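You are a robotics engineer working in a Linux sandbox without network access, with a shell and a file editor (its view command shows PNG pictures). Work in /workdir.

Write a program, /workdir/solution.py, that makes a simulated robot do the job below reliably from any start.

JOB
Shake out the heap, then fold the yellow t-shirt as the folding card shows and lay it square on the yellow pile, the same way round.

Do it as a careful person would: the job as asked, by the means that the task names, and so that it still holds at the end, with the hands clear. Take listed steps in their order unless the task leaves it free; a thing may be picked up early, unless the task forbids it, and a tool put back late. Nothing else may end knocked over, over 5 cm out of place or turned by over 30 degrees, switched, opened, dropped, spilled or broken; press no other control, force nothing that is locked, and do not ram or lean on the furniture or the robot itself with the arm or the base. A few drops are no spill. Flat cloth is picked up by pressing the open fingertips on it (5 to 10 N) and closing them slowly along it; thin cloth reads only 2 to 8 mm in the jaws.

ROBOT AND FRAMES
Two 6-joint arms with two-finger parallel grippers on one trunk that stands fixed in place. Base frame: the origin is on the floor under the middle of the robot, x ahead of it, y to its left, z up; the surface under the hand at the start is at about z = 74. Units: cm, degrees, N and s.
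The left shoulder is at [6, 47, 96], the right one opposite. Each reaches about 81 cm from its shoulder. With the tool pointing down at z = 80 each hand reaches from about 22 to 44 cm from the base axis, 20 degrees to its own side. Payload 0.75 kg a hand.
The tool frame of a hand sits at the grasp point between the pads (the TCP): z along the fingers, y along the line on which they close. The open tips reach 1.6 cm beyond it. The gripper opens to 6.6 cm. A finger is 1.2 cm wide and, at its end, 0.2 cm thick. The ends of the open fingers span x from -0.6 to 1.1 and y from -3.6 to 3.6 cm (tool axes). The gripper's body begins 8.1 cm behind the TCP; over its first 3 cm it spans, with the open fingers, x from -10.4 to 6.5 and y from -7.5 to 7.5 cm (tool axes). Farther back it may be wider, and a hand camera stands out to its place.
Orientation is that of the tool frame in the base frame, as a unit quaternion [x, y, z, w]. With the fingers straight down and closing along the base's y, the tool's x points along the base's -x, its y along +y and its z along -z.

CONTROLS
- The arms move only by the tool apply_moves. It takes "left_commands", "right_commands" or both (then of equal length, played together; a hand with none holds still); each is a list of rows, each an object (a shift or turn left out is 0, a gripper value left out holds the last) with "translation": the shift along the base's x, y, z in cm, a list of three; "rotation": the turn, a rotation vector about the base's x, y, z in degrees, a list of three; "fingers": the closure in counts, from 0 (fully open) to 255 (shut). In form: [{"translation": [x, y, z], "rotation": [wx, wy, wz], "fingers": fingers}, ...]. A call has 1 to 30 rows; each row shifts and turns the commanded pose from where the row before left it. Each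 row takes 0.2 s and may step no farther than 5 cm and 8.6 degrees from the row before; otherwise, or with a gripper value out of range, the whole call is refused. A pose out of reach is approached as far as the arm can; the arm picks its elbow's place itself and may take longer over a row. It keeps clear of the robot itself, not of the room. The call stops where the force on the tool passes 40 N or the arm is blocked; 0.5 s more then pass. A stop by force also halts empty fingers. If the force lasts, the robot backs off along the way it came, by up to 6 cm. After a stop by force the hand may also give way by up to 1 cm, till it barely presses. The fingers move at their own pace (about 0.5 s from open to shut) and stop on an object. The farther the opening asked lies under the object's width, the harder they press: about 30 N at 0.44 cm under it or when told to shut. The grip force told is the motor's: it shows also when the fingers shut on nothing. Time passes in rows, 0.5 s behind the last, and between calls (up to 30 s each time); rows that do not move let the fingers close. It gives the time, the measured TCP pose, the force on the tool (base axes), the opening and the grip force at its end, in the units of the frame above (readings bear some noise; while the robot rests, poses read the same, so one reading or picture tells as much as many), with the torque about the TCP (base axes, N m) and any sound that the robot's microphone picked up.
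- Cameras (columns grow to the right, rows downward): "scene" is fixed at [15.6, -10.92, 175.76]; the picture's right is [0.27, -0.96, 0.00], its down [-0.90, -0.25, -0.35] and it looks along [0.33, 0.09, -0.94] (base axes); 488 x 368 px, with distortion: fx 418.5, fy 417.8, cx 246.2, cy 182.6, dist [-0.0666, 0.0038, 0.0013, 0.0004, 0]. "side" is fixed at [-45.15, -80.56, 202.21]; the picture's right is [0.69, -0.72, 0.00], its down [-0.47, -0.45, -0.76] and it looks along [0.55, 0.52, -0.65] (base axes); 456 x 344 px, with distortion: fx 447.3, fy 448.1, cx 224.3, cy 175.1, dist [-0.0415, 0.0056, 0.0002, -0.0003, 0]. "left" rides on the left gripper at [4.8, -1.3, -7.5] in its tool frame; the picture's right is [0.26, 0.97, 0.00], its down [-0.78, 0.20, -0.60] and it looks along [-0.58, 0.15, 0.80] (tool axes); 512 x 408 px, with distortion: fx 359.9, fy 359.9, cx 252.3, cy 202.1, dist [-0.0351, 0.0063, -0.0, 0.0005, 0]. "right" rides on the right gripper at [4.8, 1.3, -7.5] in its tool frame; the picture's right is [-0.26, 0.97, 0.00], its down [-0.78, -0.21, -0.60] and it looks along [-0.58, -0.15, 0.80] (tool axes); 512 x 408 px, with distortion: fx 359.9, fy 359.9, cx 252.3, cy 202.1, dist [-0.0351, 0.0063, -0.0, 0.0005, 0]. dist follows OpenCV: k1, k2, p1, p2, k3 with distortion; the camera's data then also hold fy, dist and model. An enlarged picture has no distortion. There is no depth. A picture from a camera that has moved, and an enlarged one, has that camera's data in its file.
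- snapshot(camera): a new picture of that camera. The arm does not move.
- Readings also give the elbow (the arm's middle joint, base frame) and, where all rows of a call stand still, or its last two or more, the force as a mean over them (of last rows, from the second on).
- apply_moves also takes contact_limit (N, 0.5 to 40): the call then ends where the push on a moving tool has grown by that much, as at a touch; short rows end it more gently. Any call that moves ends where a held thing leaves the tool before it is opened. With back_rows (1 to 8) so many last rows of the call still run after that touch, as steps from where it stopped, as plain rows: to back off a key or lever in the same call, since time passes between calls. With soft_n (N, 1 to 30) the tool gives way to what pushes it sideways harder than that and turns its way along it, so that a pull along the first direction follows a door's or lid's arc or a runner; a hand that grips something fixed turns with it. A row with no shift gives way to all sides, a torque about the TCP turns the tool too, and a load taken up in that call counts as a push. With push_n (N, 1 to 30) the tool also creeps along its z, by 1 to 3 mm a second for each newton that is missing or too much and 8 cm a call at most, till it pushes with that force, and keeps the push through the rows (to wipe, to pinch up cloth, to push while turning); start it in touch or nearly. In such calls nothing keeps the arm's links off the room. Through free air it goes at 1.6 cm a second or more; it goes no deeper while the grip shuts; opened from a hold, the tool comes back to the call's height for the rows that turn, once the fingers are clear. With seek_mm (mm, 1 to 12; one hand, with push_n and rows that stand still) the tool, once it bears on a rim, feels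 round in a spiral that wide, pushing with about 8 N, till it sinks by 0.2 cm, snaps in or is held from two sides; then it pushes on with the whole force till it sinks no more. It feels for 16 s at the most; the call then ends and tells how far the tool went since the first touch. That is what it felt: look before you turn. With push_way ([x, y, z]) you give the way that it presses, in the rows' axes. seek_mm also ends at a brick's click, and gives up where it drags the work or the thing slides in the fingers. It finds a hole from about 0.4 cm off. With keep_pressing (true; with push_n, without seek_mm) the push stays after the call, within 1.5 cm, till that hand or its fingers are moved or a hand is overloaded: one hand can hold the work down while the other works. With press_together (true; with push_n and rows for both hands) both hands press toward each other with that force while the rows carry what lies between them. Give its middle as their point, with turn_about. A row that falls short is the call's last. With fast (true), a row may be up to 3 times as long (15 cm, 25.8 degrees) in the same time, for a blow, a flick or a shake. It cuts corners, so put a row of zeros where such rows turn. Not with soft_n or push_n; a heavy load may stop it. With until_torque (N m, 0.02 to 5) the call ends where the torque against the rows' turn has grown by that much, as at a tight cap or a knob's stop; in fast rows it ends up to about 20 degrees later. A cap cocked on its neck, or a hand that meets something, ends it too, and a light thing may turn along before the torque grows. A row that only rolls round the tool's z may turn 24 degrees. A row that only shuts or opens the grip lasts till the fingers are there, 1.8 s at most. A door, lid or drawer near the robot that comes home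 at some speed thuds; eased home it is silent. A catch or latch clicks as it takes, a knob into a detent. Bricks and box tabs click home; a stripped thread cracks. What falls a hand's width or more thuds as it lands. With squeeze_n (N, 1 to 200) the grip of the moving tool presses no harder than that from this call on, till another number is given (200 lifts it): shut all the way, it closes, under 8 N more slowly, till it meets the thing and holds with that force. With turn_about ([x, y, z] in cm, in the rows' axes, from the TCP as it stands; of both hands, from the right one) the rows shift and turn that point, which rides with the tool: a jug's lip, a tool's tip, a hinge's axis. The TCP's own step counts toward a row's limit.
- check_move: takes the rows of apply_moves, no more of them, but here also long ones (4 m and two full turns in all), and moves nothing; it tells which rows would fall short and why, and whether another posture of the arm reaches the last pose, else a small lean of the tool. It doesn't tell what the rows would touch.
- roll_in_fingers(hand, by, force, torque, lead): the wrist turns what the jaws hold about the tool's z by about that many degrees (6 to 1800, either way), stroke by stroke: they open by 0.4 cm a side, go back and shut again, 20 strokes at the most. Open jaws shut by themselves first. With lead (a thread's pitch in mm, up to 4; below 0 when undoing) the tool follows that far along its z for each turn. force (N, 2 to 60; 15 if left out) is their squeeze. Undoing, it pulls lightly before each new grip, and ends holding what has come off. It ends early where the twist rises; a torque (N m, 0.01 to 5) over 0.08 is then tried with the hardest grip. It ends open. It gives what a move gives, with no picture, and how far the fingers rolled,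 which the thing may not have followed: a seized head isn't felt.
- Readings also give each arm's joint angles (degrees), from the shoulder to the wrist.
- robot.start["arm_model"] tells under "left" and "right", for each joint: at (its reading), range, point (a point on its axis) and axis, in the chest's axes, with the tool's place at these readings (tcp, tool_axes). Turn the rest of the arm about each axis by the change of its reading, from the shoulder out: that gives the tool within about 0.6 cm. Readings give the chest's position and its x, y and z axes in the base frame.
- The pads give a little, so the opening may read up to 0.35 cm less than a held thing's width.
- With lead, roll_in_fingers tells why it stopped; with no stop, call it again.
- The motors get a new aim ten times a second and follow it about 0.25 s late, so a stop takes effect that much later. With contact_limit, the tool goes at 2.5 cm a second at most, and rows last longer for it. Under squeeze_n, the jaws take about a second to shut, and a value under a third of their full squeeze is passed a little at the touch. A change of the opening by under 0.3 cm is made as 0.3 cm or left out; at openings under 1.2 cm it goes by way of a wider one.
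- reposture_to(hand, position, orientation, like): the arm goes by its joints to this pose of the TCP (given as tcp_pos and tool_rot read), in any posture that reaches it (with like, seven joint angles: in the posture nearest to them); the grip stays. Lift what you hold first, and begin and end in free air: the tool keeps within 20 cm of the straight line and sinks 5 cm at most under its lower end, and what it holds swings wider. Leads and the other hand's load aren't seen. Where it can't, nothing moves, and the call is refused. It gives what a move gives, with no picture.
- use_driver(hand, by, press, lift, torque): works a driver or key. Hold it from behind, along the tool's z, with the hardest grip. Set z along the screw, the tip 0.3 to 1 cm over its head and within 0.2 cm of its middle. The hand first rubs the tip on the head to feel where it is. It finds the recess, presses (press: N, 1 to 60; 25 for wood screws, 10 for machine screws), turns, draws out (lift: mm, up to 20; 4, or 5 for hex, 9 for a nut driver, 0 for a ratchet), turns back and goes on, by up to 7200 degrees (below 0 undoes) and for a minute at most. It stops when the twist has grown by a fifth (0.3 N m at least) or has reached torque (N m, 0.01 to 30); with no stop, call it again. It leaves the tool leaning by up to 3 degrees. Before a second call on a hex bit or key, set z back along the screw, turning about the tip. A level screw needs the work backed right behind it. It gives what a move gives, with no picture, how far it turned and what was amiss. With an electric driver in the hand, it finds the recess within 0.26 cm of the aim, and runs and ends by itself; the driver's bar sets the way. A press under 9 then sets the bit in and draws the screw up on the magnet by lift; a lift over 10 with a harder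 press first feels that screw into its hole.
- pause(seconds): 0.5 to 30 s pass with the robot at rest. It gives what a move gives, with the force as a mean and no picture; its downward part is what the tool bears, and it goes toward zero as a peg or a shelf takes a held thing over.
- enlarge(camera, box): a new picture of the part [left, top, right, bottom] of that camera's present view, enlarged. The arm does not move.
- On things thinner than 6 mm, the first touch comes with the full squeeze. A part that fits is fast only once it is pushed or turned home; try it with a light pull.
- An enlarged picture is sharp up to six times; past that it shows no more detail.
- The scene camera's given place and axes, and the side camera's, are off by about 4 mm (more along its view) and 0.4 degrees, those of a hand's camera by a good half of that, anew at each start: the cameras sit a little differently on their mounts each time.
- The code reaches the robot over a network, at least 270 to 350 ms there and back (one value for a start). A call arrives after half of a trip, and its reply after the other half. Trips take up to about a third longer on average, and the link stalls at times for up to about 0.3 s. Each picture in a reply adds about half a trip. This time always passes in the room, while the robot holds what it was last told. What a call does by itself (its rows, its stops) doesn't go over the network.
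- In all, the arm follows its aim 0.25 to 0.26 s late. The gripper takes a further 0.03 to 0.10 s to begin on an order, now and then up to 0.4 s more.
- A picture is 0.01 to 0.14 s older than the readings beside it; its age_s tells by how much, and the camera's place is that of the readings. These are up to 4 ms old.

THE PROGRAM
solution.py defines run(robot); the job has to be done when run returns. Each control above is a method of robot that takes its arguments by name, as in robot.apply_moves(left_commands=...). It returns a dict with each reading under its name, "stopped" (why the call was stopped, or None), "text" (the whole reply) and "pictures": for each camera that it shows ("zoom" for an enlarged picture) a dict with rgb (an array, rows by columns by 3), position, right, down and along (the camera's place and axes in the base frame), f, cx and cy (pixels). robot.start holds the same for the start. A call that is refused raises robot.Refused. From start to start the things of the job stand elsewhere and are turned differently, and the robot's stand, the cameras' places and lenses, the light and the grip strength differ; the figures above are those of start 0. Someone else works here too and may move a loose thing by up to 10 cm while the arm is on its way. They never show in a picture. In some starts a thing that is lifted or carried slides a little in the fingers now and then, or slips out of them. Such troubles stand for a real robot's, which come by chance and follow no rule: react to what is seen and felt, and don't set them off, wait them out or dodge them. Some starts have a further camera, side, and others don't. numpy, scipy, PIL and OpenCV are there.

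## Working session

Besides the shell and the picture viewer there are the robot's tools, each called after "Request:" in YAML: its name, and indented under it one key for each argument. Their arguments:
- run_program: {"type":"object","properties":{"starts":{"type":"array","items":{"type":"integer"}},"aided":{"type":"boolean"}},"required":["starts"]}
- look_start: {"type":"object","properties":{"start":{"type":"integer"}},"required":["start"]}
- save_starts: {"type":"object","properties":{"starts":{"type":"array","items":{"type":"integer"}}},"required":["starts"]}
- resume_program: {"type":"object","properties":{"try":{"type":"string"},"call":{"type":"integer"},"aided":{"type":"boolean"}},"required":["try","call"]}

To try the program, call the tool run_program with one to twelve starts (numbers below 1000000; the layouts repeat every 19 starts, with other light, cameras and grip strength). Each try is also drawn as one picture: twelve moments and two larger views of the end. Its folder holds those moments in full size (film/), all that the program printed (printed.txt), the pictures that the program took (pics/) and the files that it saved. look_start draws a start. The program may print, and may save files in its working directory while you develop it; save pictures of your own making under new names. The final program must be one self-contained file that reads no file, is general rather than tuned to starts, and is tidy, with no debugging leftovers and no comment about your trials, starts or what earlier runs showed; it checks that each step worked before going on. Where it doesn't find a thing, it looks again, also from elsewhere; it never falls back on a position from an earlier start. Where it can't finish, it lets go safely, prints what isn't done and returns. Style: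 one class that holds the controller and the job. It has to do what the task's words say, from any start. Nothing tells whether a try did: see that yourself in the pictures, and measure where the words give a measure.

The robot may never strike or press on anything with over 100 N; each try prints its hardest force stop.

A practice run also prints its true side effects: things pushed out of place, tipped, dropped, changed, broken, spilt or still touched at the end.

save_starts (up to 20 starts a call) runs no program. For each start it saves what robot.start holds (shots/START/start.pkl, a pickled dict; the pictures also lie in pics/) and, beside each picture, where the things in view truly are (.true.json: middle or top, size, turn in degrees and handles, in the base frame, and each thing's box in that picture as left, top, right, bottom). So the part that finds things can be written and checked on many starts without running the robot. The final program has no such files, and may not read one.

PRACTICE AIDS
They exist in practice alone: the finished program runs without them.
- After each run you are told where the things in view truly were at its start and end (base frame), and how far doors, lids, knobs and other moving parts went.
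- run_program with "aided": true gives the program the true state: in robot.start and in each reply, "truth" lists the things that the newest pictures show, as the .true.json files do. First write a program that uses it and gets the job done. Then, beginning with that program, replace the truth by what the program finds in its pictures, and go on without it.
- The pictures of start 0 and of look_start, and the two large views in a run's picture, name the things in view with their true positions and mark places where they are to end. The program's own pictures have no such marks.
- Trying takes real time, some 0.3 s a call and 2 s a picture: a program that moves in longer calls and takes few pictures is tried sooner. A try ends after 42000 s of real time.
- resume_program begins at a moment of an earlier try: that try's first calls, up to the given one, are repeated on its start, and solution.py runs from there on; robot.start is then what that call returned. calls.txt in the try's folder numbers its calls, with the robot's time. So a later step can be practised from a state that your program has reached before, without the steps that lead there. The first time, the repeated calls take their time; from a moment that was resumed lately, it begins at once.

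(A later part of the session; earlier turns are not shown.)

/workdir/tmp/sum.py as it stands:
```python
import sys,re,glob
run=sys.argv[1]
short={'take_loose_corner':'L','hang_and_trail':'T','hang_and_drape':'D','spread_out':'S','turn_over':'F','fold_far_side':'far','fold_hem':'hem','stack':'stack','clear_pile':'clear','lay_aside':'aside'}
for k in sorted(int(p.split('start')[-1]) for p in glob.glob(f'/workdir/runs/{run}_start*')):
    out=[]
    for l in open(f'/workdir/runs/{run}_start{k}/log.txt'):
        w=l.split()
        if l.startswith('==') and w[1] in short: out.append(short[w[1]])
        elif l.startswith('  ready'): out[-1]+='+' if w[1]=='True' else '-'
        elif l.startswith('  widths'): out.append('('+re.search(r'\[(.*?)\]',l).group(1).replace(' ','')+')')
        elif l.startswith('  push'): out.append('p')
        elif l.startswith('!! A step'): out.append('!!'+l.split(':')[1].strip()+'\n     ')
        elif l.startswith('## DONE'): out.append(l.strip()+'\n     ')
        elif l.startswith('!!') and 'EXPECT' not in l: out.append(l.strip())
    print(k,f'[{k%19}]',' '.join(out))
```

Request:
run_program:
  starts: [61,99,69,202,85,52,48,93,81,94,87,65]
  aided: true

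```text
start 61: the program ran to its end; ended at 399 s after 192 calls; force stops 0; side effects: none; picture: runs/047_start61/film.png
truly, at the start (base frame, cm): yellow t-shirt middle [39.3, -1.8, 77.5], its own corners (two of the hem, then the upper outer ends) [[40.6, -8.1, 74.1], [36.9, -2.3, 74.1], [42.3, 8.4, 74.1], [43.6, -0.1, 74.1]], the middle of its top edge [41.7, -0.6, 81.6], 17% lying open; folded yellow t-shirt middle [37.4, 36.3, 77.1], turned -85.0 degrees; folded yellow t-shirt middle [38.6, 37.1, 75.0], turned -87.0 degrees; folding card middle [67.6, 3.1, 88.5], turned -74.0 degrees
truly, at the end (base frame, cm): yellow t-shirt middle [36.4, 35.9, 79.4], its own corners (two of the hem, then the upper outer ends) [[47.6, 39.5, 78.8], [48.4, 28.5, 79.8], [34.8, 37.6, 78.7], [34.3, 31.9, 79.1]], the middle of its top edge [47.8, 34.8, 78.9], 27% lying open; amethyst box middle [28.5, -57.8, 75.7], turned -85.0 degrees; brown carton left bottom flap middle [30.0, -73.5, 74.8], turned to 0.0 degrees (shut 90.0, open 0.0); brown carton front bottom flap middle [29.6, -77.0, 74.2], turned to 0.0 degrees (shut 90.0, open 0.0); pyrite box middle [37.7, -57.8, 75.7], turned -93.0 degrees; malachite box middle [28.5, -47.6, 75.7], turned -96.0 degrees; brown carton left wall middle [38.0, -73.5, 74.8], turned to 2.0 degrees (shut 90.0, open 0.0); brown carton middle [38.0, -77.0, 74.2], turned -90.0 degrees; azurite box middle [37.7, -47.6, 75.7], turned -83.0 degrees; brown carton back bottom flap middle [29.7, -91.0, 75.1], turned to 0.0 degrees (shut 90.0, open 0.0); brown carton left top flap middle [46.0, -73.5, 74.8], turned to 0.0 degrees (shut 90.0, open 0.0); folded yellow t-shirt middle [38.2, 37.3, 77.1], turned -88.0 degrees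; brown carton front top flap middle [46.4, -77.0, 74.2], turned to 0.0 degrees (shut 90.0, open 0.0); brown carton back wall middle [38.0, -91.0, 75.1], turned to 178.0 degrees (shut 90.0, open 0.0); folded yellow t-shirt middle [39.3, 36.6, 75.0], turned -88.0 degrees
truly, parts that move: brown carton left bottom flap turns from 90 (shut) to 0 (open) degrees: 0 at the start, 0 to 0 on the way, 0 at the end; brown carton front bottom flap turns from 90 (shut) to 0 (open) degrees: 0 at the start, 0 to 0 on the way, 0 at the end; brown carton left wall turns from 90 (shut) to 0 (open) degrees: 2 at the start, 2 to 2 on the way, 2 at the end; brown carton back bottom flap turns from 90 (shut) to 0 (open) degrees: 0 at the start, 0 to 0 on the way, 0 at the end; brown carton left top flap turns from 90 (shut) to 0 (open) degrees: 0 at the start, 0 to 0 on the way, 0 at the end; brown carton front top flap turns from 90 (shut) to 0 (open) degrees: 0 at the start, 0 to 0 on the way, 0 at the end; brown carton back wall turns from 90 (shut) to 0 (open) degrees: 178 at the start, 178 to 178 on the way, 178 at the end
A step went wrong: the shirt slipped from the fingers.

start 99: the program ran to its end; ended at 360 s after 183 calls; force stops 0; side effects: none; picture: runs/047_start99/film.png
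truly, at the start (base frame, cm): yellow t-shirt middle [39.3, -1.8, 77.5], its own corners (two of the hem, then the upper outer ends) [[40.6, -8.1, 74.1], [36.9, -2.3, 74.1], [42.3, 8.4, 74.1], [43.6, -0.1, 74.1]], the middle of its top edge [41.7, -0.6, 81.6], 17% lying open; folded yellow t-shirt middle [37.4, 36.3, 77.1], turned -85.0 degrees; folded yellow t-shirt middle [38.6, 37.1, 75.0], turned -87.0 degrees; folding card middle [67.6, 3.1, 88.5], turned -74.0 degrees; azurite box middle [37.7, -47.6, 75.7], turned -83.0 degrees; malachite box middle [28.5, -47.6, 75.7], turned -96.0 degrees; label feeder middle [53.6, -53.0, 77.7], turned -90.0 degrees
truly, at the end (base frame, cm): yellow t-shirt middle [36.5, 36.3, 79.5], its own corners (two of the hem, then the upper outer ends) [[46.9, 38.7, 78.7], [47.6, 27.0, 79.2], [35.4, 36.1, 78.6], [36.8, 31.7, 79.6]], the middle of its top edge [47.5, 33.7, 78.9], 27% lying open; amethyst box middle [28.5, -57.8, 75.7], turned -85.0 degrees; brown carton left bottom flap middle [30.0, -73.5, 74.8], turned to 0.0 degrees (shut 90.0, open 0.0); brown carton front bottom flap middle [29.6, -77.0, 74.2], turned to 0.0 degrees (shut 90.0, open 0.0); pyrite box middle [37.7, -57.8, 75.7], turned -93.0 degrees; malachite box middle [28.5, -47.6, 75.7], turned -96.0 degrees; brown carton left wall middle [38.0, -73.5, 74.8], turned to 2.0 degrees (shut 90.0, open 0.0); brown carton middle [38.0, -77.0, 74.2], turned -90.0 degrees; azurite box middle [37.7, -47.6, 75.7], turned -83.0 degrees; brown carton back bottom flap middle [29.7, -91.0, 75.1], turned to 0.0 degrees (shut 90.0, open 0.0); brown carton left top flap middle [46.0, -73.5, 74.8], turned to 0.0 degrees (shut 90.0, open 0.0); folded yellow t-shirt middle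 [38.5, 36.1, 77.1], turned -87.0 degrees; brown carton front top flap middle [46.4, -77.0, 74.2], turned to 0.0 degrees (shut 90.0, open 0.0); brown carton back wall middle [38.0, -91.0, 75.1], turned to 178.0 degrees (shut 90.0, open 0.0); folded yellow t-shirt middle [39.5, 36.0, 75.0], turned -89.0 degrees
truly, parts that move: brown carton left bottom flap turns from 90 (shut) to 0 (open) degrees: 0 at the start, 0 to 0 on the way, 0 at the end; brown carton front bottom flap turns from 90 (shut) to 0 (open) degrees: 0 at the start, 0 to 0 on the way, 0 at the end; brown carton left wall turns from 90 (shut) to 0 (open) degrees: 2 at the start, 2 to 2 on the way, 2 at the end; brown carton left top flap turns from 90 (shut) to 0 (open) degrees: 0 at the start, 0 to 0 on the way, 0 at the end; brown carton front top flap turns from 90 (shut) to 0 (open) degrees: 0 at the start, 0 to 0 on the way, 0 at the end; brown carton back wall turns from 90 (shut) to 0 (open) degrees: 178 at the start, 178 to 178 on the way, 178 at the end; brown carton back bottom flap turns from 90 (shut) to 0 (open) degrees: 0 at the start, 0 to 0 on the way, 0 at the end

start 69: the program ran to its end; ended at 767 s after 324 calls; force stops 0; side effects: club pile was pushed out of place; picture: runs/047_start69/film.png
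truly, at the start (base frame, cm): yellow t-shirt middle [43.2, 12.0, 77.5], its own corners (two of the hem, then the upper outer ends) [[46.9, 6.6, 74.1], [41.2, 10.6, 74.1], [42.0, 22.5, 74.1], [46.5, 15.2, 74.1]], the middle of its top edge [45.0, 14.0, 81.6], 17% lying open; folded yellow t-shirt middle [39.4, 39.2, 77.1], turned -90.0 degrees; folded yellow t-shirt middle [40.3, 39.5, 75.0], turned -93.0 degrees; folding card middle [70.9, 28.2, 88.5], turned -97.0 degrees; malachite box middle [28.5, -37.6, 75.7], turned -96.0 degrees
truly, at the end (base frame, cm): yellow t-shirt middle [39.0, 22.5, 79.7], its own corners (two of the hem, then the upper outer ends) [[47.3, 23.7, 79.0], [50.5, 14.7, 78.6], [40.2, 25.0, 78.6], [39.2, 19.4, 80.2]], the middle of its top edge [49.5, 21.7, 80.7], 26% lying open; folded yellow t-shirt middle [39.3, 22.6, 77.1], turned -91.0 degrees; folded yellow t-shirt middle [40.2, 22.6, 75.0], turned -94.0 degrees; folding card middle [70.9, 28.2, 88.5], turned -97.0 degrees; brown carton left bottom flap middle [30.0, -63.5, 74.8], turned to 0.0 degrees (shut 90.0, open 0.0); brown carton front bottom flap middle [29.6, -67.0, 74.2], turned to 0.0 degrees (shut 90.0, open 0.0); brown carton left wall middle [38.0, -63.5, 74.8], turned to 2.0 degrees (shut 90.0, open 0.0); brown carton back bottom flap middle [29.6, -81.0, 75.1], turned to 0.0 degrees (shut 90.0, open 0.0); amethyst box middle [28.5, -47.8, 75.7], turned -85.0 degrees; brown carton back wall middle [38.0, -81.0, 75.1], turned to 178.0 degrees (shut 90.0, open 0.0); pyrite box middle [37.7, -47.8, 75.7], turned -93.0 degrees; brown carton left top flap middle [46.0, -63.5, 74.8], turned to 0.0 degrees (shut 90.0, open 0.0); brown carton front top flap middle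 [46.4, -67.0, 74.2], turned to 0.0 degrees (shut 90.0, open 0.0); malachite box middle [28.5, -37.6, 75.7], turned -96.0 degrees; brown carton back top flap middle [46.4, -81.0, 75.1], turned to 0.0 degrees (shut 90.0, open 0.0); azurite box middle [37.7, -37.6, 75.7], turned -83.0 degrees
truly, parts that move: brown carton left bottom flap turns from 90 (shut) to 0 (open) degrees: 0 at the start, 0 to 0 on the way, 0 at the end; brown carton front bottom flap turns from 90 (shut) to 0 (open) degrees: 0 at the start, 0 to 0 on the way, 0 at the end; brown carton back bottom flap turns from 90 (shut) to 0 (open) degrees: 0 at the start, 0 to 0 on the way, 0 at the end; brown carton left top flap turns from 90 (shut) to 0 (open) degrees: 0 at the start, 0 to 0 on the way, 0 at the end; brown carton left wall turns from 90 (shut) to 0 (open) degrees: 2 at the start, 2 to 2 on the way, 2 at the end; brown carton back wall turns from 90 (shut) to 0 (open) degrees: 178 at the start, 178 to 178 on the way, 178 at the end; brown carton front top flap turns from 90 (shut) to 0 (open) degrees: 0 at the start, 0 to 0 on the way, 0 at the end; brown carton back top flap turns from 90 (shut) to 0 (open) degrees: 0 at the start, 0 to 0 on the way, 0 at the end
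A step went wrong: the shirt slipped from the fingers.

start 202: the program ran to its end; ended at 786 s after 339 calls; force stops 0; side effects: club tee is still touched; picture: runs/047_start202/film.png
truly, at the start (base frame, cm): yellow t-shirt middle [43.2, 12.0, 77.5], its own corners (two of the hem, then the upper outer ends) [[46.9, 6.6, 74.1], [41.2, 10.6, 74.1], [42.0, 22.5, 74.1], [46.5, 15.2, 74.1]], the middle of its top edge [45.0, 14.0, 81.6], 17% lying open; folded yellow t-shirt middle [39.4, 39.2, 77.1], turned -90.0 degrees; folded yellow t-shirt middle [40.3, 39.5, 75.0], turned -93.0 degrees; folding card middle [70.9, 28.2, 88.5], turned -97.0 degrees; malachite box middle [28.5, -37.6, 75.7], turned -96.0 degrees
truly, at the end (base frame, cm): yellow t-shirt middle [28.5, 2.4, 75.2], its own corners (two of the hem, then the upper outer ends) [[38.9, 4.8, 75.3], [26.9, 24.6, 75.9], [46.5, 14.6, 74.1], [26.6, -23.5, 74.1]], the middle of its top edge [37.2, -12.0, 74.2], 48% lying open; folded yellow t-shirt middle [39.6, 40.2, 77.1], turned -91.0 degrees; folded yellow t-shirt middle [40.3, 39.8, 75.0], turned -93.0 degrees; folding card middle [71.0, 28.2, 88.5], turned -97.0 degrees
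A step went wrong: a part of the shirt is out of reach.
A step went wrong: a move was stopped (stopped in row 12 (left hand): the arm was blocked; the commanded pose is now the measured one).
A step went wrong: the shirt stays rumpled.

start 85: the program ran to its end; ended at 789 s after 331 calls; force stops 0; side effects: club pile was pushed out of place; club tee is still touched; picture: runs/047_start85/film.png
truly, at the start (base frame, cm): yellow t-shirt middle [48.5, -10.9, 77.5], its own corners (two of the hem, then the upper outer ends) [[50.7, -17.1, 74.1], [46.2, -11.8, 74.1], [50.0, -0.4, 74.1], [52.5, -8.7, 74.1]], the middle of its top edge [50.7, -9.4, 81.6], 17% lying open; folded yellow t-shirt middle [50.2, 18.7, 77.1], turned -83.0 degrees; malachite box middle [38.5, -57.6, 75.7], turned -96.0 degrees; folded yellow t-shirt middle [51.4, 19.7, 75.0], turned -86.0 degrees; azurite box middle [47.7, -57.6, 75.7], turned -83.0 degrees
truly, at the end (base frame, cm): yellow t-shirt middle [42.6, -14.9, 74.7], its own corners (two of the hem, then the upper outer ends) [[23.9, -28.7, 78.6], [44.6, -37.6, 77.4], [62.6, -11.9, 74.1], [29.7, 2.5, 76.4]], the middle of its top edge [50.0, 4.8, 74.2], 83% lying open; folded yellow t-shirt middle [39.4, 22.7, 77.1], turned -91.0 degrees; folded yellow t-shirt middle [41.1, 22.5, 75.0], turned -93.0 degrees; malachite box middle [38.5, -57.6, 75.7], turned -96.0 degrees; azurite box middle [47.7, -57.6, 75.7], turned -83.0 degrees; amethyst box middle [38.5, -67.8, 75.7], turned -85.0 degrees
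truly, parts that move: brown carton left bottom flap turns from 90 (shut) to 0 (open) degrees: 0 at the start, 0 to 0 on the way, 0 at the end; brown carton front bottom flap turns from 90 (shut) to 0 (open) degrees: 0 at the start, 0 to 0 on the way, 0 at the end; brown carton left wall turns from 90 (shut) to 0 (open) degrees: 2 at the start, 2 to 2 on the way, 2 at the end; brown carton left top flap turns from 90 (shut) to 0 (open) degrees: 0 at the start, 0 to 0 on the way, 0 at the end; brown carton front top flap turns from 90 (shut) to 0 (open) degrees: 0 at the start, 0 to 0 on the way, 0 at the end
A step went wrong: the shirt does not lie smooth and face up on the pile.
A step went wrong: the shirt does not lie smooth and face up on the pile.

start 52: the program ran to its end; ended at 560 s after 258 calls; force stops 0; side effects: none; picture: runs/047_start52/film.png
truly, at the start (base frame, cm): yellow t-shirt middle [48.4, -2.7, 77.5], its own corners (two of the hem, then the upper outer ends) [[52.3, -7.9, 74.1], [46.4, -4.1, 74.1], [46.8, 7.8, 74.1], [51.5, 0.6, 74.1]], the middle of its top edge [50.1, -0.6, 81.6], 17% lying open; folded yellow t-shirt middle [46.1, 20.3, 77.1], turned -83.0 degrees; folded yellow t-shirt middle [47.3, 21.4, 75.0], turned -85.0 degrees; malachite box middle [38.5, -57.6, 75.7], turned -96.0 degrees
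truly, at the end (base frame, cm): yellow t-shirt middle [46.1, 21.1, 79.5], its own corners (two of the hem, then the upper outer ends) [[56.9, 24.3, 78.9], [57.9, 14.3, 79.3], [44.9, 24.0, 79.0], [47.2, 18.6, 80.0]], the middle of its top edge [57.3, 20.9, 79.1], 26% lying open; amethyst box middle [38.5, -67.8, 75.7], turned -85.0 degrees; malachite box middle [38.5, -57.6, 75.7], turned -96.0 degrees; brown carton left bottom flap middle [40.0, -83.5, 74.8], turned to 0.0 degrees (shut 90.0, open 0.0); pyrite box middle [47.7, -67.8, 75.7], turned -93.0 degrees; azurite box middle [47.7, -57.6, 75.7], turned -83.0 degrees; brown carton front bottom flap middle [39.6, -87.0, 74.2], turned to 0.0 degrees (shut 90.0, open 0.0); brown carton left wall middle [48.0, -83.5, 74.8], turned to 2.0 degrees (shut 90.0, open 0.0)
truly, parts that move: brown carton left bottom flap turns from 90 (shut) to 0 (open) degrees: 0 at the start, 0 to 0 on the way, 0 at the end; brown carton front bottom flap turns from 90 (shut) to 0 (open) degrees: 0 at the start, 0 to 0 on the way, 0 at the end; brown carton left wall turns from 90 (shut) to 0 (open) degrees: 2 at the start, 2 to 2 on the way, 2 at the end; brown carton left top flap turns from 90 (shut) to 0 (open) degrees: 0 at the start, 0 to 0 on the way, 0 at the end
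A step went wrong: a part of the shirt is out of reach.

start 48: the program ran to its end; ended at 377 s after 174 calls; force stops 0; side effects: club pile was pushed out of place; picture: runs/047_start48/film.png
truly, at the start (base frame, cm): yellow t-shirt middle [38.4, -1.9, 77.5], its own corners (two of the hem, then the upper outer ends) [[41.9, -7.3, 74.1], [36.3, -3.2, 74.1], [37.5, 8.7, 74.1], [41.8, 1.2, 74.1]], the middle of its top edge [40.3, 0.1, 81.6], 17% lying open; folded yellow t-shirt middle [46.0, 30.7, 77.1], turned -66.0 degrees; folded yellow t-shirt middle [46.7, 31.6, 75.0], turned -68.0 degrees; azurite box middle [37.7, -47.6, 75.7], turned -83.0 degrees; malachite box middle [28.5, -47.6, 75.7], turned -96.0 degrees; label feeder middle [53.6, -53.0, 77.7], turned -90.0 degrees
truly, at the end (base frame, cm): yellow t-shirt middle [35.0, 26.6, 79.5], its own corners (two of the hem, then the upper outer ends) [[43.0, 33.5, 79.3], [49.0, 21.8, 78.7], [35.2, 30.0, 79.2], [36.2, 22.4, 79.6]], the middle of its top edge [45.4, 27.2, 78.5], 27% lying open; amethyst box middle [28.5, -57.8, 75.7], turned -85.0 degrees; brown carton left bottom flap middle [30.0, -73.5, 74.8], turned to 0.0 degrees (shut 90.0, open 0.0); brown carton front bottom flap middle [29.6, -77.0, 74.2], turned to 0.0 degrees (shut 90.0, open 0.0); pyrite box middle [37.7, -57.8, 75.7], turned -93.0 degrees; brown carton left wall middle [38.0, -73.5, 74.8], turned to 2.0 degrees (shut 90.0, open 0.0); malachite box middle [28.5, -47.6, 75.7], turned -96.0 degrees; brown carton middle [38.0, -77.0, 74.2], turned -90.0 degrees; azurite box middle [37.7, -47.6, 75.7], turned -83.0 degrees; brown carton back bottom flap middle [29.7, -91.0, 75.1], turned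 to 0.0 degrees (shut 90.0, open 0.0); brown carton left top flap middle [46.0, -73.5, 74.8], turned to 0.0 degrees (shut 90.0, open 0.0); brown carton front top flap middle [46.4, -77.0, 74.2], turned to 0.0 degrees (shut 90.0, open 0.0); brown carton back wall middle [38.0, -91.0, 75.1], turned to 178.0 degrees (shut 90.0, open 0.0)
truly, parts that move: brown carton left bottom flap turns from 90 (shut) to 0 (open) degrees: 0 at the start, 0 to 0 on the way, 0 at the end; brown carton front bottom flap turns from 90 (shut) to 0 (open) degrees: 0 at the start, 0 to 0 on the way, 0 at the end; brown carton left wall turns from 90 (shut) to 0 (open) degrees: 2 at the start, 2 to 2 on the way, 2 at the end; brown carton left top flap turns from 90 (shut) to 0 (open) degrees: 0 at the start, 0 to 0 on the way, 0 at the end; brown carton back bottom flap turns from 90 (shut) to 0 (open) degrees: 0 at the start, 0 to 0 on the way, 0 at the end; brown carton front top flap turns from 90 (shut) to 0 (open) degrees: 0 at the start, 0 to 0 on the way, 0 at the end; brown carton back wall turns from 90 (shut) to 0 (open) degrees: 178 at the start, 178 to 178 on the way, 178 at the end
A step went wrong: a hand did not get where it was sent.

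start 93: the program ran to its end; ended at 351 s after 171 calls; force stops 0; side effects: none; picture: runs/047_start93/film.png
truly, at the start (base frame, cm): yellow t-shirt middle [39.3, -3.4, 77.5], its own corners (two of the hem, then the upper outer ends) [[41.0, -9.7, 74.1], [36.9, -4.1, 74.1], [41.8, 6.9, 74.1], [43.5, -1.5, 74.1]], the middle of its top edge [41.7, -2.1, 81.6], 17% lying open; folded yellow t-shirt middle [38.4, 34.9, 77.1], turned -100.0 degrees; folded yellow t-shirt middle [39.4, 34.5, 75.0], turned -103.0 degrees; malachite box middle [28.5, -47.6, 75.7], turned -96.0 degrees; azurite box middle [37.7, -47.6, 75.7], turned -83.0 degrees
truly, at the end (base frame, cm): yellow t-shirt middle [36.3, 35.5, 79.4], its own corners (two of the hem, then the upper outer ends) [[47.2, 35.5, 79.0], [47.8, 30.5, 79.5], [37.8, 38.0, 79.0], [36.9, 30.2, 80.0]], the middle of its top edge [46.2, 34.4, 79.9], 26% lying open; amethyst box middle [28.5, -57.8, 75.7], turned -85.0 degrees; brown carton left bottom flap middle [30.0, -73.5, 74.8], turned to 0.0 degrees (shut 90.0, open 0.0); brown carton front bottom flap middle [29.6, -77.0, 74.2], turned to 0.0 degrees (shut 90.0, open 0.0); pyrite box middle [37.7, -57.8, 75.7], turned -93.0 degrees; malachite box middle [28.5, -47.6, 75.7], turned -96.0 degrees; brown carton left wall middle [38.0, -73.5, 74.8], turned to 2.0 degrees (shut 90.0, open 0.0); brown carton middle [38.0, -77.0, 74.2], turned -90.0 degrees; azurite box middle [37.7, -47.6, 75.7], turned -83.0 degrees; brown carton back bottom flap middle [29.6, -91.0, 75.1], turned to 0.0 degrees (shut 90.0, open 0.0); brown carton left top flap middle [46.0, -73.5, 74.8], turned to 0.0 degrees (shut 90.0, open 0.0); folded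 yellow t-shirt middle [37.8, 34.9, 77.1], turned -92.0 degrees; brown carton front top flap middle [46.4, -77.0, 74.2], turned to 0.0 degrees (shut 90.0, open 0.0); brown carton back wall middle [38.0, -91.0, 75.1], turned to 178.0 degrees (shut 90.0, open 0.0); folded yellow t-shirt middle [38.7, 34.3, 75.0], turned -94.0 degrees
truly, parts that move: brown carton left bottom flap turns from 90 (shut) to 0 (open) degrees: 0 at the start, 0 to 0 on the way, 0 at the end; brown carton front bottom flap turns from 90 (shut) to 0 (open) degrees: 0 at the start, 0 to 0 on the way, 0 at the end; brown carton left wall turns from 90 (shut) to 0 (open) degrees: 2 at the start, 2 to 2 on the way, 2 at the end; brown carton back bottom flap turns from 90 (shut) to 0 (open) degrees: 0 at the start, 0 to 0 on the way, 0 at the end; brown carton left top flap turns from 90 (shut) to 0 (open) degrees: 0 at the start, 0 to 0 on the way, 0 at the end; brown carton back wall turns from 90 (shut) to 0 (open) degrees: 178 at the start, 178 to 178 on the way, 178 at the end; brown carton front top flap turns from 90 (shut) to 0 (open) degrees: 0 at the start, 0 to 0 on the way, 0 at the end

start 81: the program ran to its end; ended at 369 s after 185 calls; force stops 0; side effects: club pile was pushed out of place; picture: runs/047_start81/film.png
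truly, at the start (base frame, cm): yellow t-shirt middle [41.0, 1.0, 77.5], its own corners (two of the hem, then the upper outer ends) [[45.1, -4.0, 74.1], [39.1, -0.5, 74.1], [38.9, 11.5, 74.1], [44.0, 4.5, 74.1]], the middle of its top edge [42.6, 3.2, 81.6], 17% lying open; folded yellow t-shirt middle [46.2, 42.4, 77.1], turned -90.0 degrees
truly, at the end (base frame, cm): yellow t-shirt middle [35.1, 25.9, 79.4], its own corners (two of the hem, then the upper outer ends) [[43.5, 25.4, 79.1], [45.6, 20.8, 79.2], [34.9, 28.0, 79.3], [34.1, 21.3, 79.5]], the middle of its top edge [45.8, 23.0, 80.4], 26% lying open; brown carton left bottom flap middle [35.0, -68.5, 74.8], turned to 0.0 degrees (shut 90.0, open 0.0); brown carton front bottom flap middle [34.6, -72.0, 74.2], turned to 0.0 degrees (shut 90.0, open 0.0); amethyst box middle [33.5, -52.8, 75.7], turned -85.0 degrees; brown carton left wall middle [43.0, -68.5, 74.8], turned to 2.0 degrees (shut 90.0, open 0.0); brown carton back bottom flap middle [34.6, -86.0, 75.1], turned to 0.0 degrees (shut 90.0, open 0.0); brown carton middle [43.0, -72.0, 74.2], turned -90.0 degrees; pyrite box middle [42.7, -52.8, 75.7], turned -93.0 degrees; malachite box middle [33.5, -42.6, 75.7], turned -96.0 degrees; brown carton back wall middle [43.0, -86.0, 75.1], turned to 178.0 degrees (shut 90.0, open 0.0); brown carton left top flap middle [51.0, -68.5, 74.8], turned to 0.0 degrees (shut 90.0, open 0.0); azurite box middle [42.7, -42.6, 75.7], turned -83.0 degrees
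truly, parts that move: brown carton left bottom flap turns from 90 (shut) to 0 (open) degrees: 0 at the start, 0 to 0 on the way, 0 at the end; brown carton left wall turns from 90 (shut) to 0 (open) degrees: 2 at the start, 2 to 2 on the way, 2 at the end; brown carton back bottom flap turns from 90 (shut) to 0 (open) degrees: 0 at the start, 0 to 0 on the way, 0 at the end; brown carton back wall turns from 90 (shut) to 0 (open) degrees: 178 at the start, 178 to 178 on the way, 178 at the end; brown carton left top flap turns from 90 (shut) to 0 (open) degrees: 0 at the start, 0 to 0 on the way, 0 at the end; brown carton front bottom flap turns from 90 (shut) to 0 (open) degrees: 0 at the start, 0 to 0 on the way, 0 at the end
A step went wrong: a hand did not get where it was sent.

start 94: the program ran to its end; ended at 735 s after 298 calls; force stops 1, the hardest at 40 N; side effects: club tee is still touched; picture: runs/047_start94/film.png
truly, at the start (base frame, cm): yellow t-shirt middle [39.7, 5.2, 77.5], its own corners (two of the hem, then the upper outer ends) [[42.9, -0.4, 74.1], [37.6, 4.0, 74.1], [39.4, 15.9, 74.1], [43.2, 8.1, 74.1]], the middle of its top edge [41.7, 7.1, 81.6], 17% lying open; folded yellow t-shirt middle [47.5, 33.4, 77.1], turned -112.0 degrees; folded yellow t-shirt middle [48.5, 33.7, 75.0], turned -115.0 degrees; folding card middle [77.1, 22.8, 88.5], turned -94.0 degrees; malachite box middle [33.5, -42.6, 75.7], turned -96.0 degrees; azurite box middle [42.7, -42.6, 75.7], turned -83.0 degrees
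truly, at the end (base frame, cm): yellow t-shirt middle [43.4, 0.8, 74.4], its own corners (two of the hem, then the upper outer ends) [[59.3, 21.2, 75.3], [31.5, 19.2, 75.7], [22.8, -9.6, 65.9], [68.5, -8.2, 74.2]], the middle of its top edge [43.1, -20.1, 74.2], 80% lying open; folded yellow t-shirt middle [48.8, 33.8, 77.1], turned -137.0 degrees; folded yellow t-shirt middle [50.9, 30.9, 75.0], turned -123.0 degrees; brown carton left bottom flap middle [35.0, -68.5, 74.8], turned to 0.0 degrees (shut 90.0, open 0.0); brown carton front bottom flap middle [34.6, -72.0, 74.2], turned to 0.0 degrees (shut 90.0, open 0.0); fossil leaflet middle [54.9, 30.5, 53.3], turned -90.0 degrees; brown carton left wall middle [43.0, -68.5, 74.8], turned to 2.0 degrees (shut 90.0, open 0.0); brown carton back bottom flap middle [34.6, -86.0, 75.1], turned to 0.0 degrees (shut 90.0, open 0.0); brown carton middle [43.0, -72.0, 74.2], turned -90.0 degrees; pyrite box middle [42.7, -52.8, 75.7], turned -93.0 degrees; brown carton back wall middle [43.0, -86.0, 75.1], turned to 178.0 degrees (shut 90.0, open 0.0); azurite box middle [42.7, -42.6, 75.7], turned -83.0 degrees; brown carton left top flap middle [51.0, -68.5, 74.8], turned to 0.0 degrees (shut 90.0, open 0.0)
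truly, parts that move: brown carton left bottom flap turns from 90 (shut) to 0 (open) degrees: 0 at the start, 0 to 0 on the way, 0 at the end; brown carton front bottom flap turns from 90 (shut) to 0 (open) degrees: 0 at the start, 0 to 0 on the way, 0 at the end; brown carton left wall turns from 90 (shut) to 0 (open) degrees: 2 at the start, 2 to 2 on the way, 2 at the end; brown carton back bottom flap turns from 90 (shut) to 0 (open) degrees: 0 at the start, 0 to 0 on the way, 0 at the end; brown carton back wall turns from 90 (shut) to 0 (open) degrees: 178 at the start, 178 to 178 on the way, 178 at the end; brown carton left top flap turns from 90 (shut) to 0 (open) degrees: 0 at the start, 0 to 0 on the way, 0 at the end
A step went wrong: the shirt does not lie square on the pile.
A step went wrong: a move was stopped (stopped in row 9 (left hand): the force on the tool passed its limit at 40 N (the readings are from after the stop); the commanded pose is now the measured one).

start 87: the program ran to its end; ended at 382 s after 181 calls; force stops 0; side effects: none; picture: runs/047_start87/film.png
truly, at the start (base frame, cm): yellow t-shirt middle [46.3, -10.3, 77.5], its own corners (two of the hem, then the upper outer ends) [[48.3, -16.5, 74.1], [44.0, -11.0, 74.1], [48.2, 0.2, 74.1], [50.4, -8.1, 74.1]], the middle of its top edge [48.6, -8.8, 81.6], 17% lying open; folded yellow t-shirt middle [44.8, 21.5, 77.1], turned -81.0 degrees; folded yellow t-shirt middle [46.0, 22.7, 75.0], turned -84.0 degrees; malachite box middle [33.5, -62.6, 75.7], turned -96.0 degrees; azurite box middle [42.7, -62.6, 75.7], turned -83.0 degrees; folding card middle [76.3, 7.4, 88.5], turned -70.0 degrees
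truly, at the end (base frame, cm): yellow t-shirt middle [43.1, 22.9, 79.5], its own corners (two of the hem, then the upper outer ends) [[52.3, 27.9, 78.7], [56.7, 17.6, 79.8], [42.9, 27.2, 80.2], [44.8, 17.9, 80.1]], the middle of its top edge [51.2, 23.0, 79.0], 26% lying open; malachite box middle [33.5, -62.6, 75.7], turned -96.0 degrees; amethyst box middle [33.5, -72.8, 75.7], turned -85.0 degrees; azurite box middle [42.7, -62.6, 75.7], turned -83.0 degrees; pyrite box middle [42.7, -72.8, 75.7], turned -93.0 degrees; brown carton left bottom flap middle [35.0, -88.5, 74.8], turned to 0.0 degrees (shut 90.0, open 0.0); brown carton front bottom flap middle [34.6, -92.0, 74.2], turned to 0.0 degrees (shut 90.0, open 0.0); brown carton left wall middle [43.0, -88.5, 74.8], turned to 2.0 degrees (shut 90.0, open 0.0)
truly, parts that move: brown carton left bottom flap turns from 90 (shut) to 0 (open) degrees: 0 at the start, 0 to 0 on the way, 0 at the end; brown carton front bottom flap turns from 90 (shut) to 0 (open) degrees: 0 at the start, 0 to 0 on the way, 0 at the end; brown carton left wall turns from 90 (shut) to 0 (open) degrees: 2 at the start, 2 to 2 on the way, 2 at the end

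start 65: the program ran to its end; ended at 360 s after 178 calls; force stops 0; side effects: none; picture: runs/047_start65/film.png
truly, at the start (base frame, cm): yellow t-shirt middle [35.3, -5.7, 77.5], its own corners (two of the hem, then the upper outer ends) [[36.0, -12.1, 74.1], [32.9, -5.9, 74.1], [39.3, 4.2, 74.1], [39.7, -4.4, 74.1]], the middle of its top edge [37.8, -4.7, 81.6], 17% lying open; folded yellow t-shirt middle [44.0, 32.8, 77.1], turned -76.0 degrees; folded yellow t-shirt middle [45.1, 34.1, 75.0], turned -79.0 degrees; malachite box middle [28.5, -47.6, 75.7], turned -96.0 degrees
truly, at the end (base frame, cm): yellow t-shirt middle [42.5, 33.1, 79.4], its own corners (two of the hem, then the upper outer ends) [[51.9, 37.3, 79.7], [55.8, 32.5, 79.1], [41.5, 35.7, 79.7], [43.4, 29.3, 79.3]], the middle of its top edge [53.0, 35.9, 78.8], 26% lying open; brown carton left bottom flap middle [30.0, -73.5, 74.8], turned to 0.0 degrees (shut 90.0, open 0.0); brown carton front bottom flap middle [29.6, -77.0, 74.2], turned to 0.0 degrees (shut 90.0, open 0.0); pyrite box middle [37.7, -57.8, 75.7], turned -93.0 degrees; malachite box middle [28.5, -47.6, 75.7], turned -96.0 degrees; brown carton left wall middle [38.0, -73.5, 74.8], turned to 2.0 degrees (shut 90.0, open 0.0); brown carton middle [38.0, -77.0, 74.2], turned -90.0 degrees; azurite box middle [37.7, -47.6, 75.7], turned -83.0 degrees; brown carton back bottom flap middle [29.7, -91.0, 75.1], turned to 0.0 degrees (shut 90.0, open 0.0); brown carton left top flap middle [46.0, -73.5, 74.8], turned to 0.0 degrees (shut 90.0, open 0.0); brown carton front top flap middle [46.4, -77.0, 74.2], turned to 0.0 degrees (shut 90.0, open 0.0); brown carton back wall middle [38.0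, -91.0, 75.1], turned to 178.0 degrees (shut 90.0, open 0.0)
truly, parts that move: brown carton left bottom flap turns from 90 (shut) to 0 (open) degrees: 0 at the start, 0 to 0 on the way, 0 at the end; brown carton front bottom flap turns from 90 (shut) to 0 (open) degrees: 0 at the start, 0 to 0 on the way, 0 at the end; brown carton left wall turns from 90 (shut) to 0 (open) degrees: 2 at the start, 2 to 2 on the way, 2 at the end; brown carton back bottom flap turns from 90 (shut) to 0 (open) degrees: 0 at the start, 0 to 0 on the way, 0 at the end; brown carton left top flap turns from 90 (shut) to 0 (open) degrees: 0 at the start, 0 to 0 on the way, 0 at the end; brown carton front top flap turns from 90 (shut) to 0 (open) degrees: 0 at the start, 0 to 0 on the way, 0 at the end; brown carton back wall turns from 90 (shut) to 0 (open) degrees: 178 at the start, 178 to 178 on the way, 178 at the end
```

```bash
cd /workdir && python tmp/sum.py 047 2>&1 | cut -c1-420
```

```text
48 [10] (0.76) T (0.53) D (0.32) S F (0.23,0.18)+ F (0.35,0.23)+ far (0.23,0.37) hem (0.85,0.37) p p stack (0.85,0.85) p p !!a hand did not get where it was sent.
      ## DONE wall 3754 pile off 10.2
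     
52 [14] (0.67) T (0.37) D (0.3) S p F (0.37,0.23)+ F (0.21,0.25)+ far (0.28,0.41) hem (0.23,0.3) !!a part of the shirt is out of reach.
      aside (0.35) T (0.18) D (0.41) S F (0.18,0.25)+ far (0.23,0.28) hem (0.3,0.35) p p stack (0.83,0.81) p p ## DONE wall 5588 pile off 1.3
     
61 [4] (0.8) T (0.42) D !!the shirt slipped from the fingers.
      aside (0.49) T (0.7) D (0.32) S F (0.45,0.21)+ F (0.38,0.24)+ far (0.38,0.42) hem (0.53,0.45) p stack (0.49,0.7) p ## DONE wall 4341 pile off 2.7
     
65 [8] (0.58) T (0.51) D (0.42) S F (0.45,0.26)+ F (0.35,0.35)+ far (0.32,0.38) hem (0.77,0.35) p p stack (0.67,0.74) p p ## DONE wall 3970 pile off 1.0
     
69 [12] (0.32) aside (0.4) T (0.58) D (0.32) D (0.29) S F (0.32,0.4)+ F (0.36,0.5) !!the shirt slipped from the fingers.
      aside (0.4) T T (0.43) D (0.0) (0.32) S (0.22) T (0.5) D (0.54) S (0.25) S (0.25) T (0.58) D (0.32) D (0.32) S F (0.22,0.25)+ F (0.4,0.22)+ far (0.36,0.36) hem (0.43,0.43) p stack (0.68,0.72) !! TIME UP
81 [5] (0.69) T (0.36) D (0.34) S F (0.36,0.25)+ F (0.23,0.23)+ far (0.25,0.46) hem (0.4,0.34) p p p stack (0.73,0.82) p !!a hand did not get where it was sent.
      ## DONE wall 3819 pile off 20.6
     
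85 [9] (0.62) T (0.54) D (0.42) S p F (0.24,0.42)- F (0.16,0.26)+ far (0.36,0.38) hem (0.4,0.36) p p stack (0.66,0.84) !!the shirt does not lie smooth and face up on the pile.
      clear (0.76) aside (0.68) T (0.56) D (0.62) S (0.38) S p F (0.36,0.24)- F (0.24,0.24)+ far (0.32,0.4) hem (0.4,0.4) stack (0.86,0.86) !!the shirt does not lie smooth and face up on the pile.
      clear (0.8) aside (0.68) T (0.2) D (0.32) S !! TIME UP
87 [11] (0.69) T (0.25) D (0.34) S p F (0.42,0.25)+ F (0.23,0.29)+ far (0.36,0.42) hem (0.78,0.32) p stack (0.42,0.71) (0.46) p p ## DONE wall 4280 pile off 1.7
     
93 [17] (0.51) T (0.41) D (0.31) S F (0.34,0.2)+ F (0.34,0.24)+ far (0.24,0.34) hem (0.41,0.37) p stack (0.75,0.71) p ## DONE wall 4089 pile off 0.9
     
94 [18] (0.68) T (0.38) D (0.32) S F (0.26,0.3)+ F (0.24,0.36)+ far (0.2,0.34) hem (0.36,0.36) p stack (0.4,0.66) (0.8) !!the shirt does not lie square on the pile.
      clear (0.36) aside p (0.42) T (0.76) D (0.32) S (0.56) T (0.42) D (0.58) S F (0.0,0.24) (0.0) !!a move was stopped (stopped in row 9 (left hand)
      aside (0.4) T (0.42) D (0.36) D (0.38) S !! TIME UP
99 [4] (0.44) T (0.34) D (0.32) S F (0.29,0.53)+ F (0.34,0.27)+ far (0.42,0.36) hem (0.42,0.42) p stack (0.78,0.82) p ## DONE wall 3829 pile off 1.9
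     
202 [12] (0.54) aside (0.62) T (0.73) D (0.32) S (0.19) T (0.41) D (0.38) S F (0.38,0.24)+ F (0.43,0.27)+ far (0.35,0.3) hem !!a part of the shirt is out of reach.
      (0.57) T (0.24) D (0.38) S !!a move was stopped (stopped in row 12 (left hand)
      aside (0.7) T (0.41) D (0.3) T (0.46) D (0.38) D (0.24) S F (0.49,0.24)- F (0.24,0.27)- !!the shirt stays rumpled.
      (0.46) T (0.43) D !! TIME UP
```

```bash
cd /workdir && for k in 48 52 61 65 69 81 85 87 93 94 99; do echo "-- $k"; grep -h '^  spot\|^  print\|at laid\|at hang' runs/047_start$k/log.txt | cut -c1-150; done; python tmp/so.py 047
```

```text
-- 48
  at hang {'left': [7.6, -12.5, 99.2], 'right': [-8.6, -12.7, 98.0]} [0.53, 0.74]
  at laid {'left': [7.4, 5.3, 82.0], 'right': [-8.5, 4.4, 82.2]} [0.51, 0.74]
  spot False corners [[11.3, -12.8], [-8.9, -11.6], [-10.3, 5.2], [9.2, 5.6]]
  print 22.0 [0.5, -3.6]
  print 25.2 [0.5, -3.1]
  spot [0.6, -3.1] corners [[11.3, -12.7], [-8.9, -11.8], [-10.5, 9.2], [10.1, 7.7]]
-- 52
  at hang {'left': [7.7, -12.4, 99.2], 'right': [-8.6, -13.4, 97.4]} [0.74, 0.64]
  at laid {'left': [7.9, 5.8, 81.9], 'right': [-8.4, 4.8, 82.7]} [0.71, 0.64]
  spot [1.5, -1.9] corners [[-8.1, -10.5], [-10.7, 5.9], [9.0, 9.3], [11.2, -9.5]]
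  at laid {'left': [7.5, 5.3, 82.0], 'right': [-8.8, 5.1, 82.5]} [0.69, 0.62]
  spot [0.7, -2.0] corners [[-10.2, -9.9], [-10.9, 6.3], [9.0, 9.0], [10.0, -10.4]]
  print 22.8 [0.6, -2.0]
  print 26.7 [0.6, -1.3]
  spot [0.6, -1.3] corners [[10.0, -10.3], [-10.1, -9.9], [-11.0, 11.0], [9.6, 11.4]]
-- 61
  at hang {'left': [8.2, -12.9, 99.7], 'right': [-9.9, -13.5, 97.7]} [0.45, 0.53]
  at laid {'left': [8.4, 5.6, 82.2], 'right': [-10.0, 4.5, 82.0]} [0.45, 0.53]
  spot [2.1, -3.7] corners [[-9.2, -11.3], [-11.5, 5.5], [9.8, 7.8], [11.5, -10.2]]
  at laid {'left': [7.6, 5.4, 82.1], 'right': [-10.7, 5.1, 82.0]} [0.45, 0.53]
  spot [0.5, -3.6] corners [[-12.1, -11.1], [-12.2, 6.2], [9.0, 7.6], [9.8, -11.1]]
  print 27.7 [0.4, -3.9]
  print 26.4 [-0.0, -3.4]
  spot [-0.1, -3.4] corners [[-12.0, -11.1], [-11.4, 10.3], [8.0, 11.0], [9.7, -11.1]]
-- 65
  at hang {'left': [8.1, -12.4, 98.7], 'right': [-8.3, -13.4, 97.7]} [0.64, 0.67]
  at laid {'left': [7.8, 5.6, 82.0], 'right': [-7.9, 4.3, 82.4]} [0.64, 0.67]
  spot [1.5, -2.7] corners [[-8.0, -11.0], [-10.3, 4.7], [8.8, 8.9], [12.9, -9.6]]
  at laid {'left': [7.3, 5.0, 82.3], 'right': [-8.5, 4.4, 82.0]} [0.61, 0.67]
  spot [0.6, -3.1] corners [[-9.6, -11.2], [-10.8, 4.9], [8.1, 8.6], [11.7, -10.8]]
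  print 26.4 [0.6, -3.0]
  print 28.3 [0.6, -2.7]
  spot [0.6, -2.7] corners [[11.8, -10.7], [-9.6, -11.3], [-10.9, 10.5], [7.7, 11.3]]
-- 69
  at hang {'left': [8.0, -13.0, 99.3], 'right': [-8.8, -12.8, 97.2]} [0.58, 0.65]
  at laid {'left': [8.3, 5.9, 82.1], 'right': [-9.1, 4.7, 82.0]} [0.58, 0.65]
  spot [1.2, -3.0] corners [[-9.6, -10.7], [-11.0, 5.5], [8.6, 9.3], [9.8, -10.2]]
  print 25.4 [1.0, -3.2]
-- 81
  at hang {'left': [7.2, -12.7, 99.2], 'right': [-9.0, -12.6, 97.3]} [0.67, 0.71]
  at laid {'left': [7.0, 5.7, 81.9], 'right': [-9.2, 4.5, 82.5]} [0.67, 0.71]
  spot [-0.1, -2.9] corners [[-9.2, -11.1], [-10.7, 4.5], [7.2, 7.8], [10.6, -11.2]]
  at laid {'left': [7.4, 5.8, 82.0], 'right': [-8.9, 4.0, 82.1]} [0.67, 0.71]
  spot [1.0, -3.5] corners [[-7.3, -12.9], [-10.7, 3.3], [7.2, 8.0], [12.5, -11.0]]
  print 26.8 [1.0, -3.7]
  print 27.4 [1.4, -2.9]
  spot [1.4, -2.9] corners [[-7.2, -12.9], [-9.5, 8.9], [9.3, 8.2], [12.5, -10.9]]
-- 85
  at hang {'left': [7.5, -12.5, 98.8], 'right': [-10.2, -12.2, 97.1]} [0.48, 0.8]
  at laid {'left': [7.7, 5.3, 81.9], 'right': [-10.4, 4.3, 82.1]} [0.48, 0.8]
  spot False corners [[-10.8, -10.1], [-12.9, 5.2], [7.6, 9.7], [9.2, -11.1]]
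  print 4.5 [-1.7, -2.0]
  print 6.0 [-1.7, -1.8]
  spot False corners [[-10.8, -10.2], [-13.4, 9.6], [7.3, 12.1], [9.3, -11.1]]
  at hang {'left': [7.2, -12.3, 98.4], 'right': [-9.3, -12.5, 96.5]} [0.76, 0.76]
  at laid {'left': [7.4, 5.4, 82.1], 'right': [-9.5, 4.2, 82.4]} [0.76, 0.76]
  spot False corners [[-9.7, -11.0], [-12.2, 5.2], [8.3, 8.8], [10.9, -9.4]]
  print 0.0 None
  print 0.0 None
  spot False corners [[-9.7, -11.1], [-12.4, 10.2], [7.0, 10.5], [11.0, -9.2]]
-- 87
  at hang {'left': [6.9, -13.6, 99.9], 'right': [-8.1, -12.8, 98.3]} [0.44, 0.63]
  at laid {'left': [7.3, 5.8, 82.1], 'right': [-8.5, 4.7, 81.8]} [0.44, 0.63]
  spot False corners [[-7.0, -11.3], [-9.6, 5.3], [5.3, 9.6], [12.4, -8.6]]
  print 19.0 [1.7, -3.4]
  print 26.6 [1.5, -1.1]
  spot [1.5, -1.1] corners [[-6.7, -11.4], [-10.1, 10.7], [10.8, 10.8], [12.6, -8.6]]
-- 93
  at hang {'left': [7.3, -12.5, 99.0], 'right': [-9.0, -13.9, 97.7]} [0.68, 0.65]
  at laid {'left': [7.0, 5.7, 81.7], 'right': [-8.5, 4.1, 82.3]} [0.65, 0.65]
  spot [0.0, -3.7] corners [[-10.0, -10.3], [-10.2, 4.8], [9.4, 7.1], [10.0, -11.2]]
  at laid {'left': [7.2, 5.7, 82.3], 'right': [-8.6, 3.7, 82.3]} [0.65, 0.65]
  spot [1.0, -3.8] corners [[-8.7, -11.8], [-10.2, 4.4], [9.6, 7.2], [11.5, -11.4]]
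  print 23.6 [0.9, -3.8]
  print 27.3 [1.1, -3.1]
  spot [1.1, -3.1] corners [[-8.7, -11.9], [-8.8, 10.3], [9.7, 10.8], [11.5, -11.3]]
-- 94
  at hang {'left': [6.8, -12.4, 98.8], 'right': [-9.0, -11.6, 97.9]} [0.62, 0.58]
  at laid {'left': [7.3, 5.6, 81.8], 'right': [-9.7, 5.1, 82.9]} [0.6, 0.58]
  spot False corners [[-16.0, -11.8], [-10.5, 5.7], [9.5, 7.7], [4.6, -12.1]]
  print 0.0 None
  print 0.0 None
  spot False corners [[-15.9, -12.6], [-9.8, 11.0], [10.1, 9.1], [5.6, -11.7]]
-- 99
  at hang {'left': [7.6, -13.1, 100.0], 'right': [-9.4, -13.6, 98.3]} [0.68, 0.67]
  at laid {'left': [8.1, 6.1, 82.0], 'right': [-9.7, 4.9, 82.2]} [0.68, 0.68]
  spot [0.1, -3.1] corners [[-10.1, -10.4], [-12.9, 5.1], [8.9, 6.7], [10.0, -12.5]]
  at laid {'left': [8.3, 6.1, 82.1], 'right': [-9.3, 4.6, 82.0]} [0.67, 0.68]
  spot [0.8, -3.3] corners [[-8.8, -11.7], [-12.6, 4.7], [9.1, 6.8], [11.3, -12.2]]
  print 22.7 [0.7, -3.5]
  print 23.8 [0.7, -3.3]
  spot [0.7, -3.3] corners [[-9.0, -11.9], [-12.7, 7.2], [8.5, 9.2], [11.4, -12.2]]
13
```

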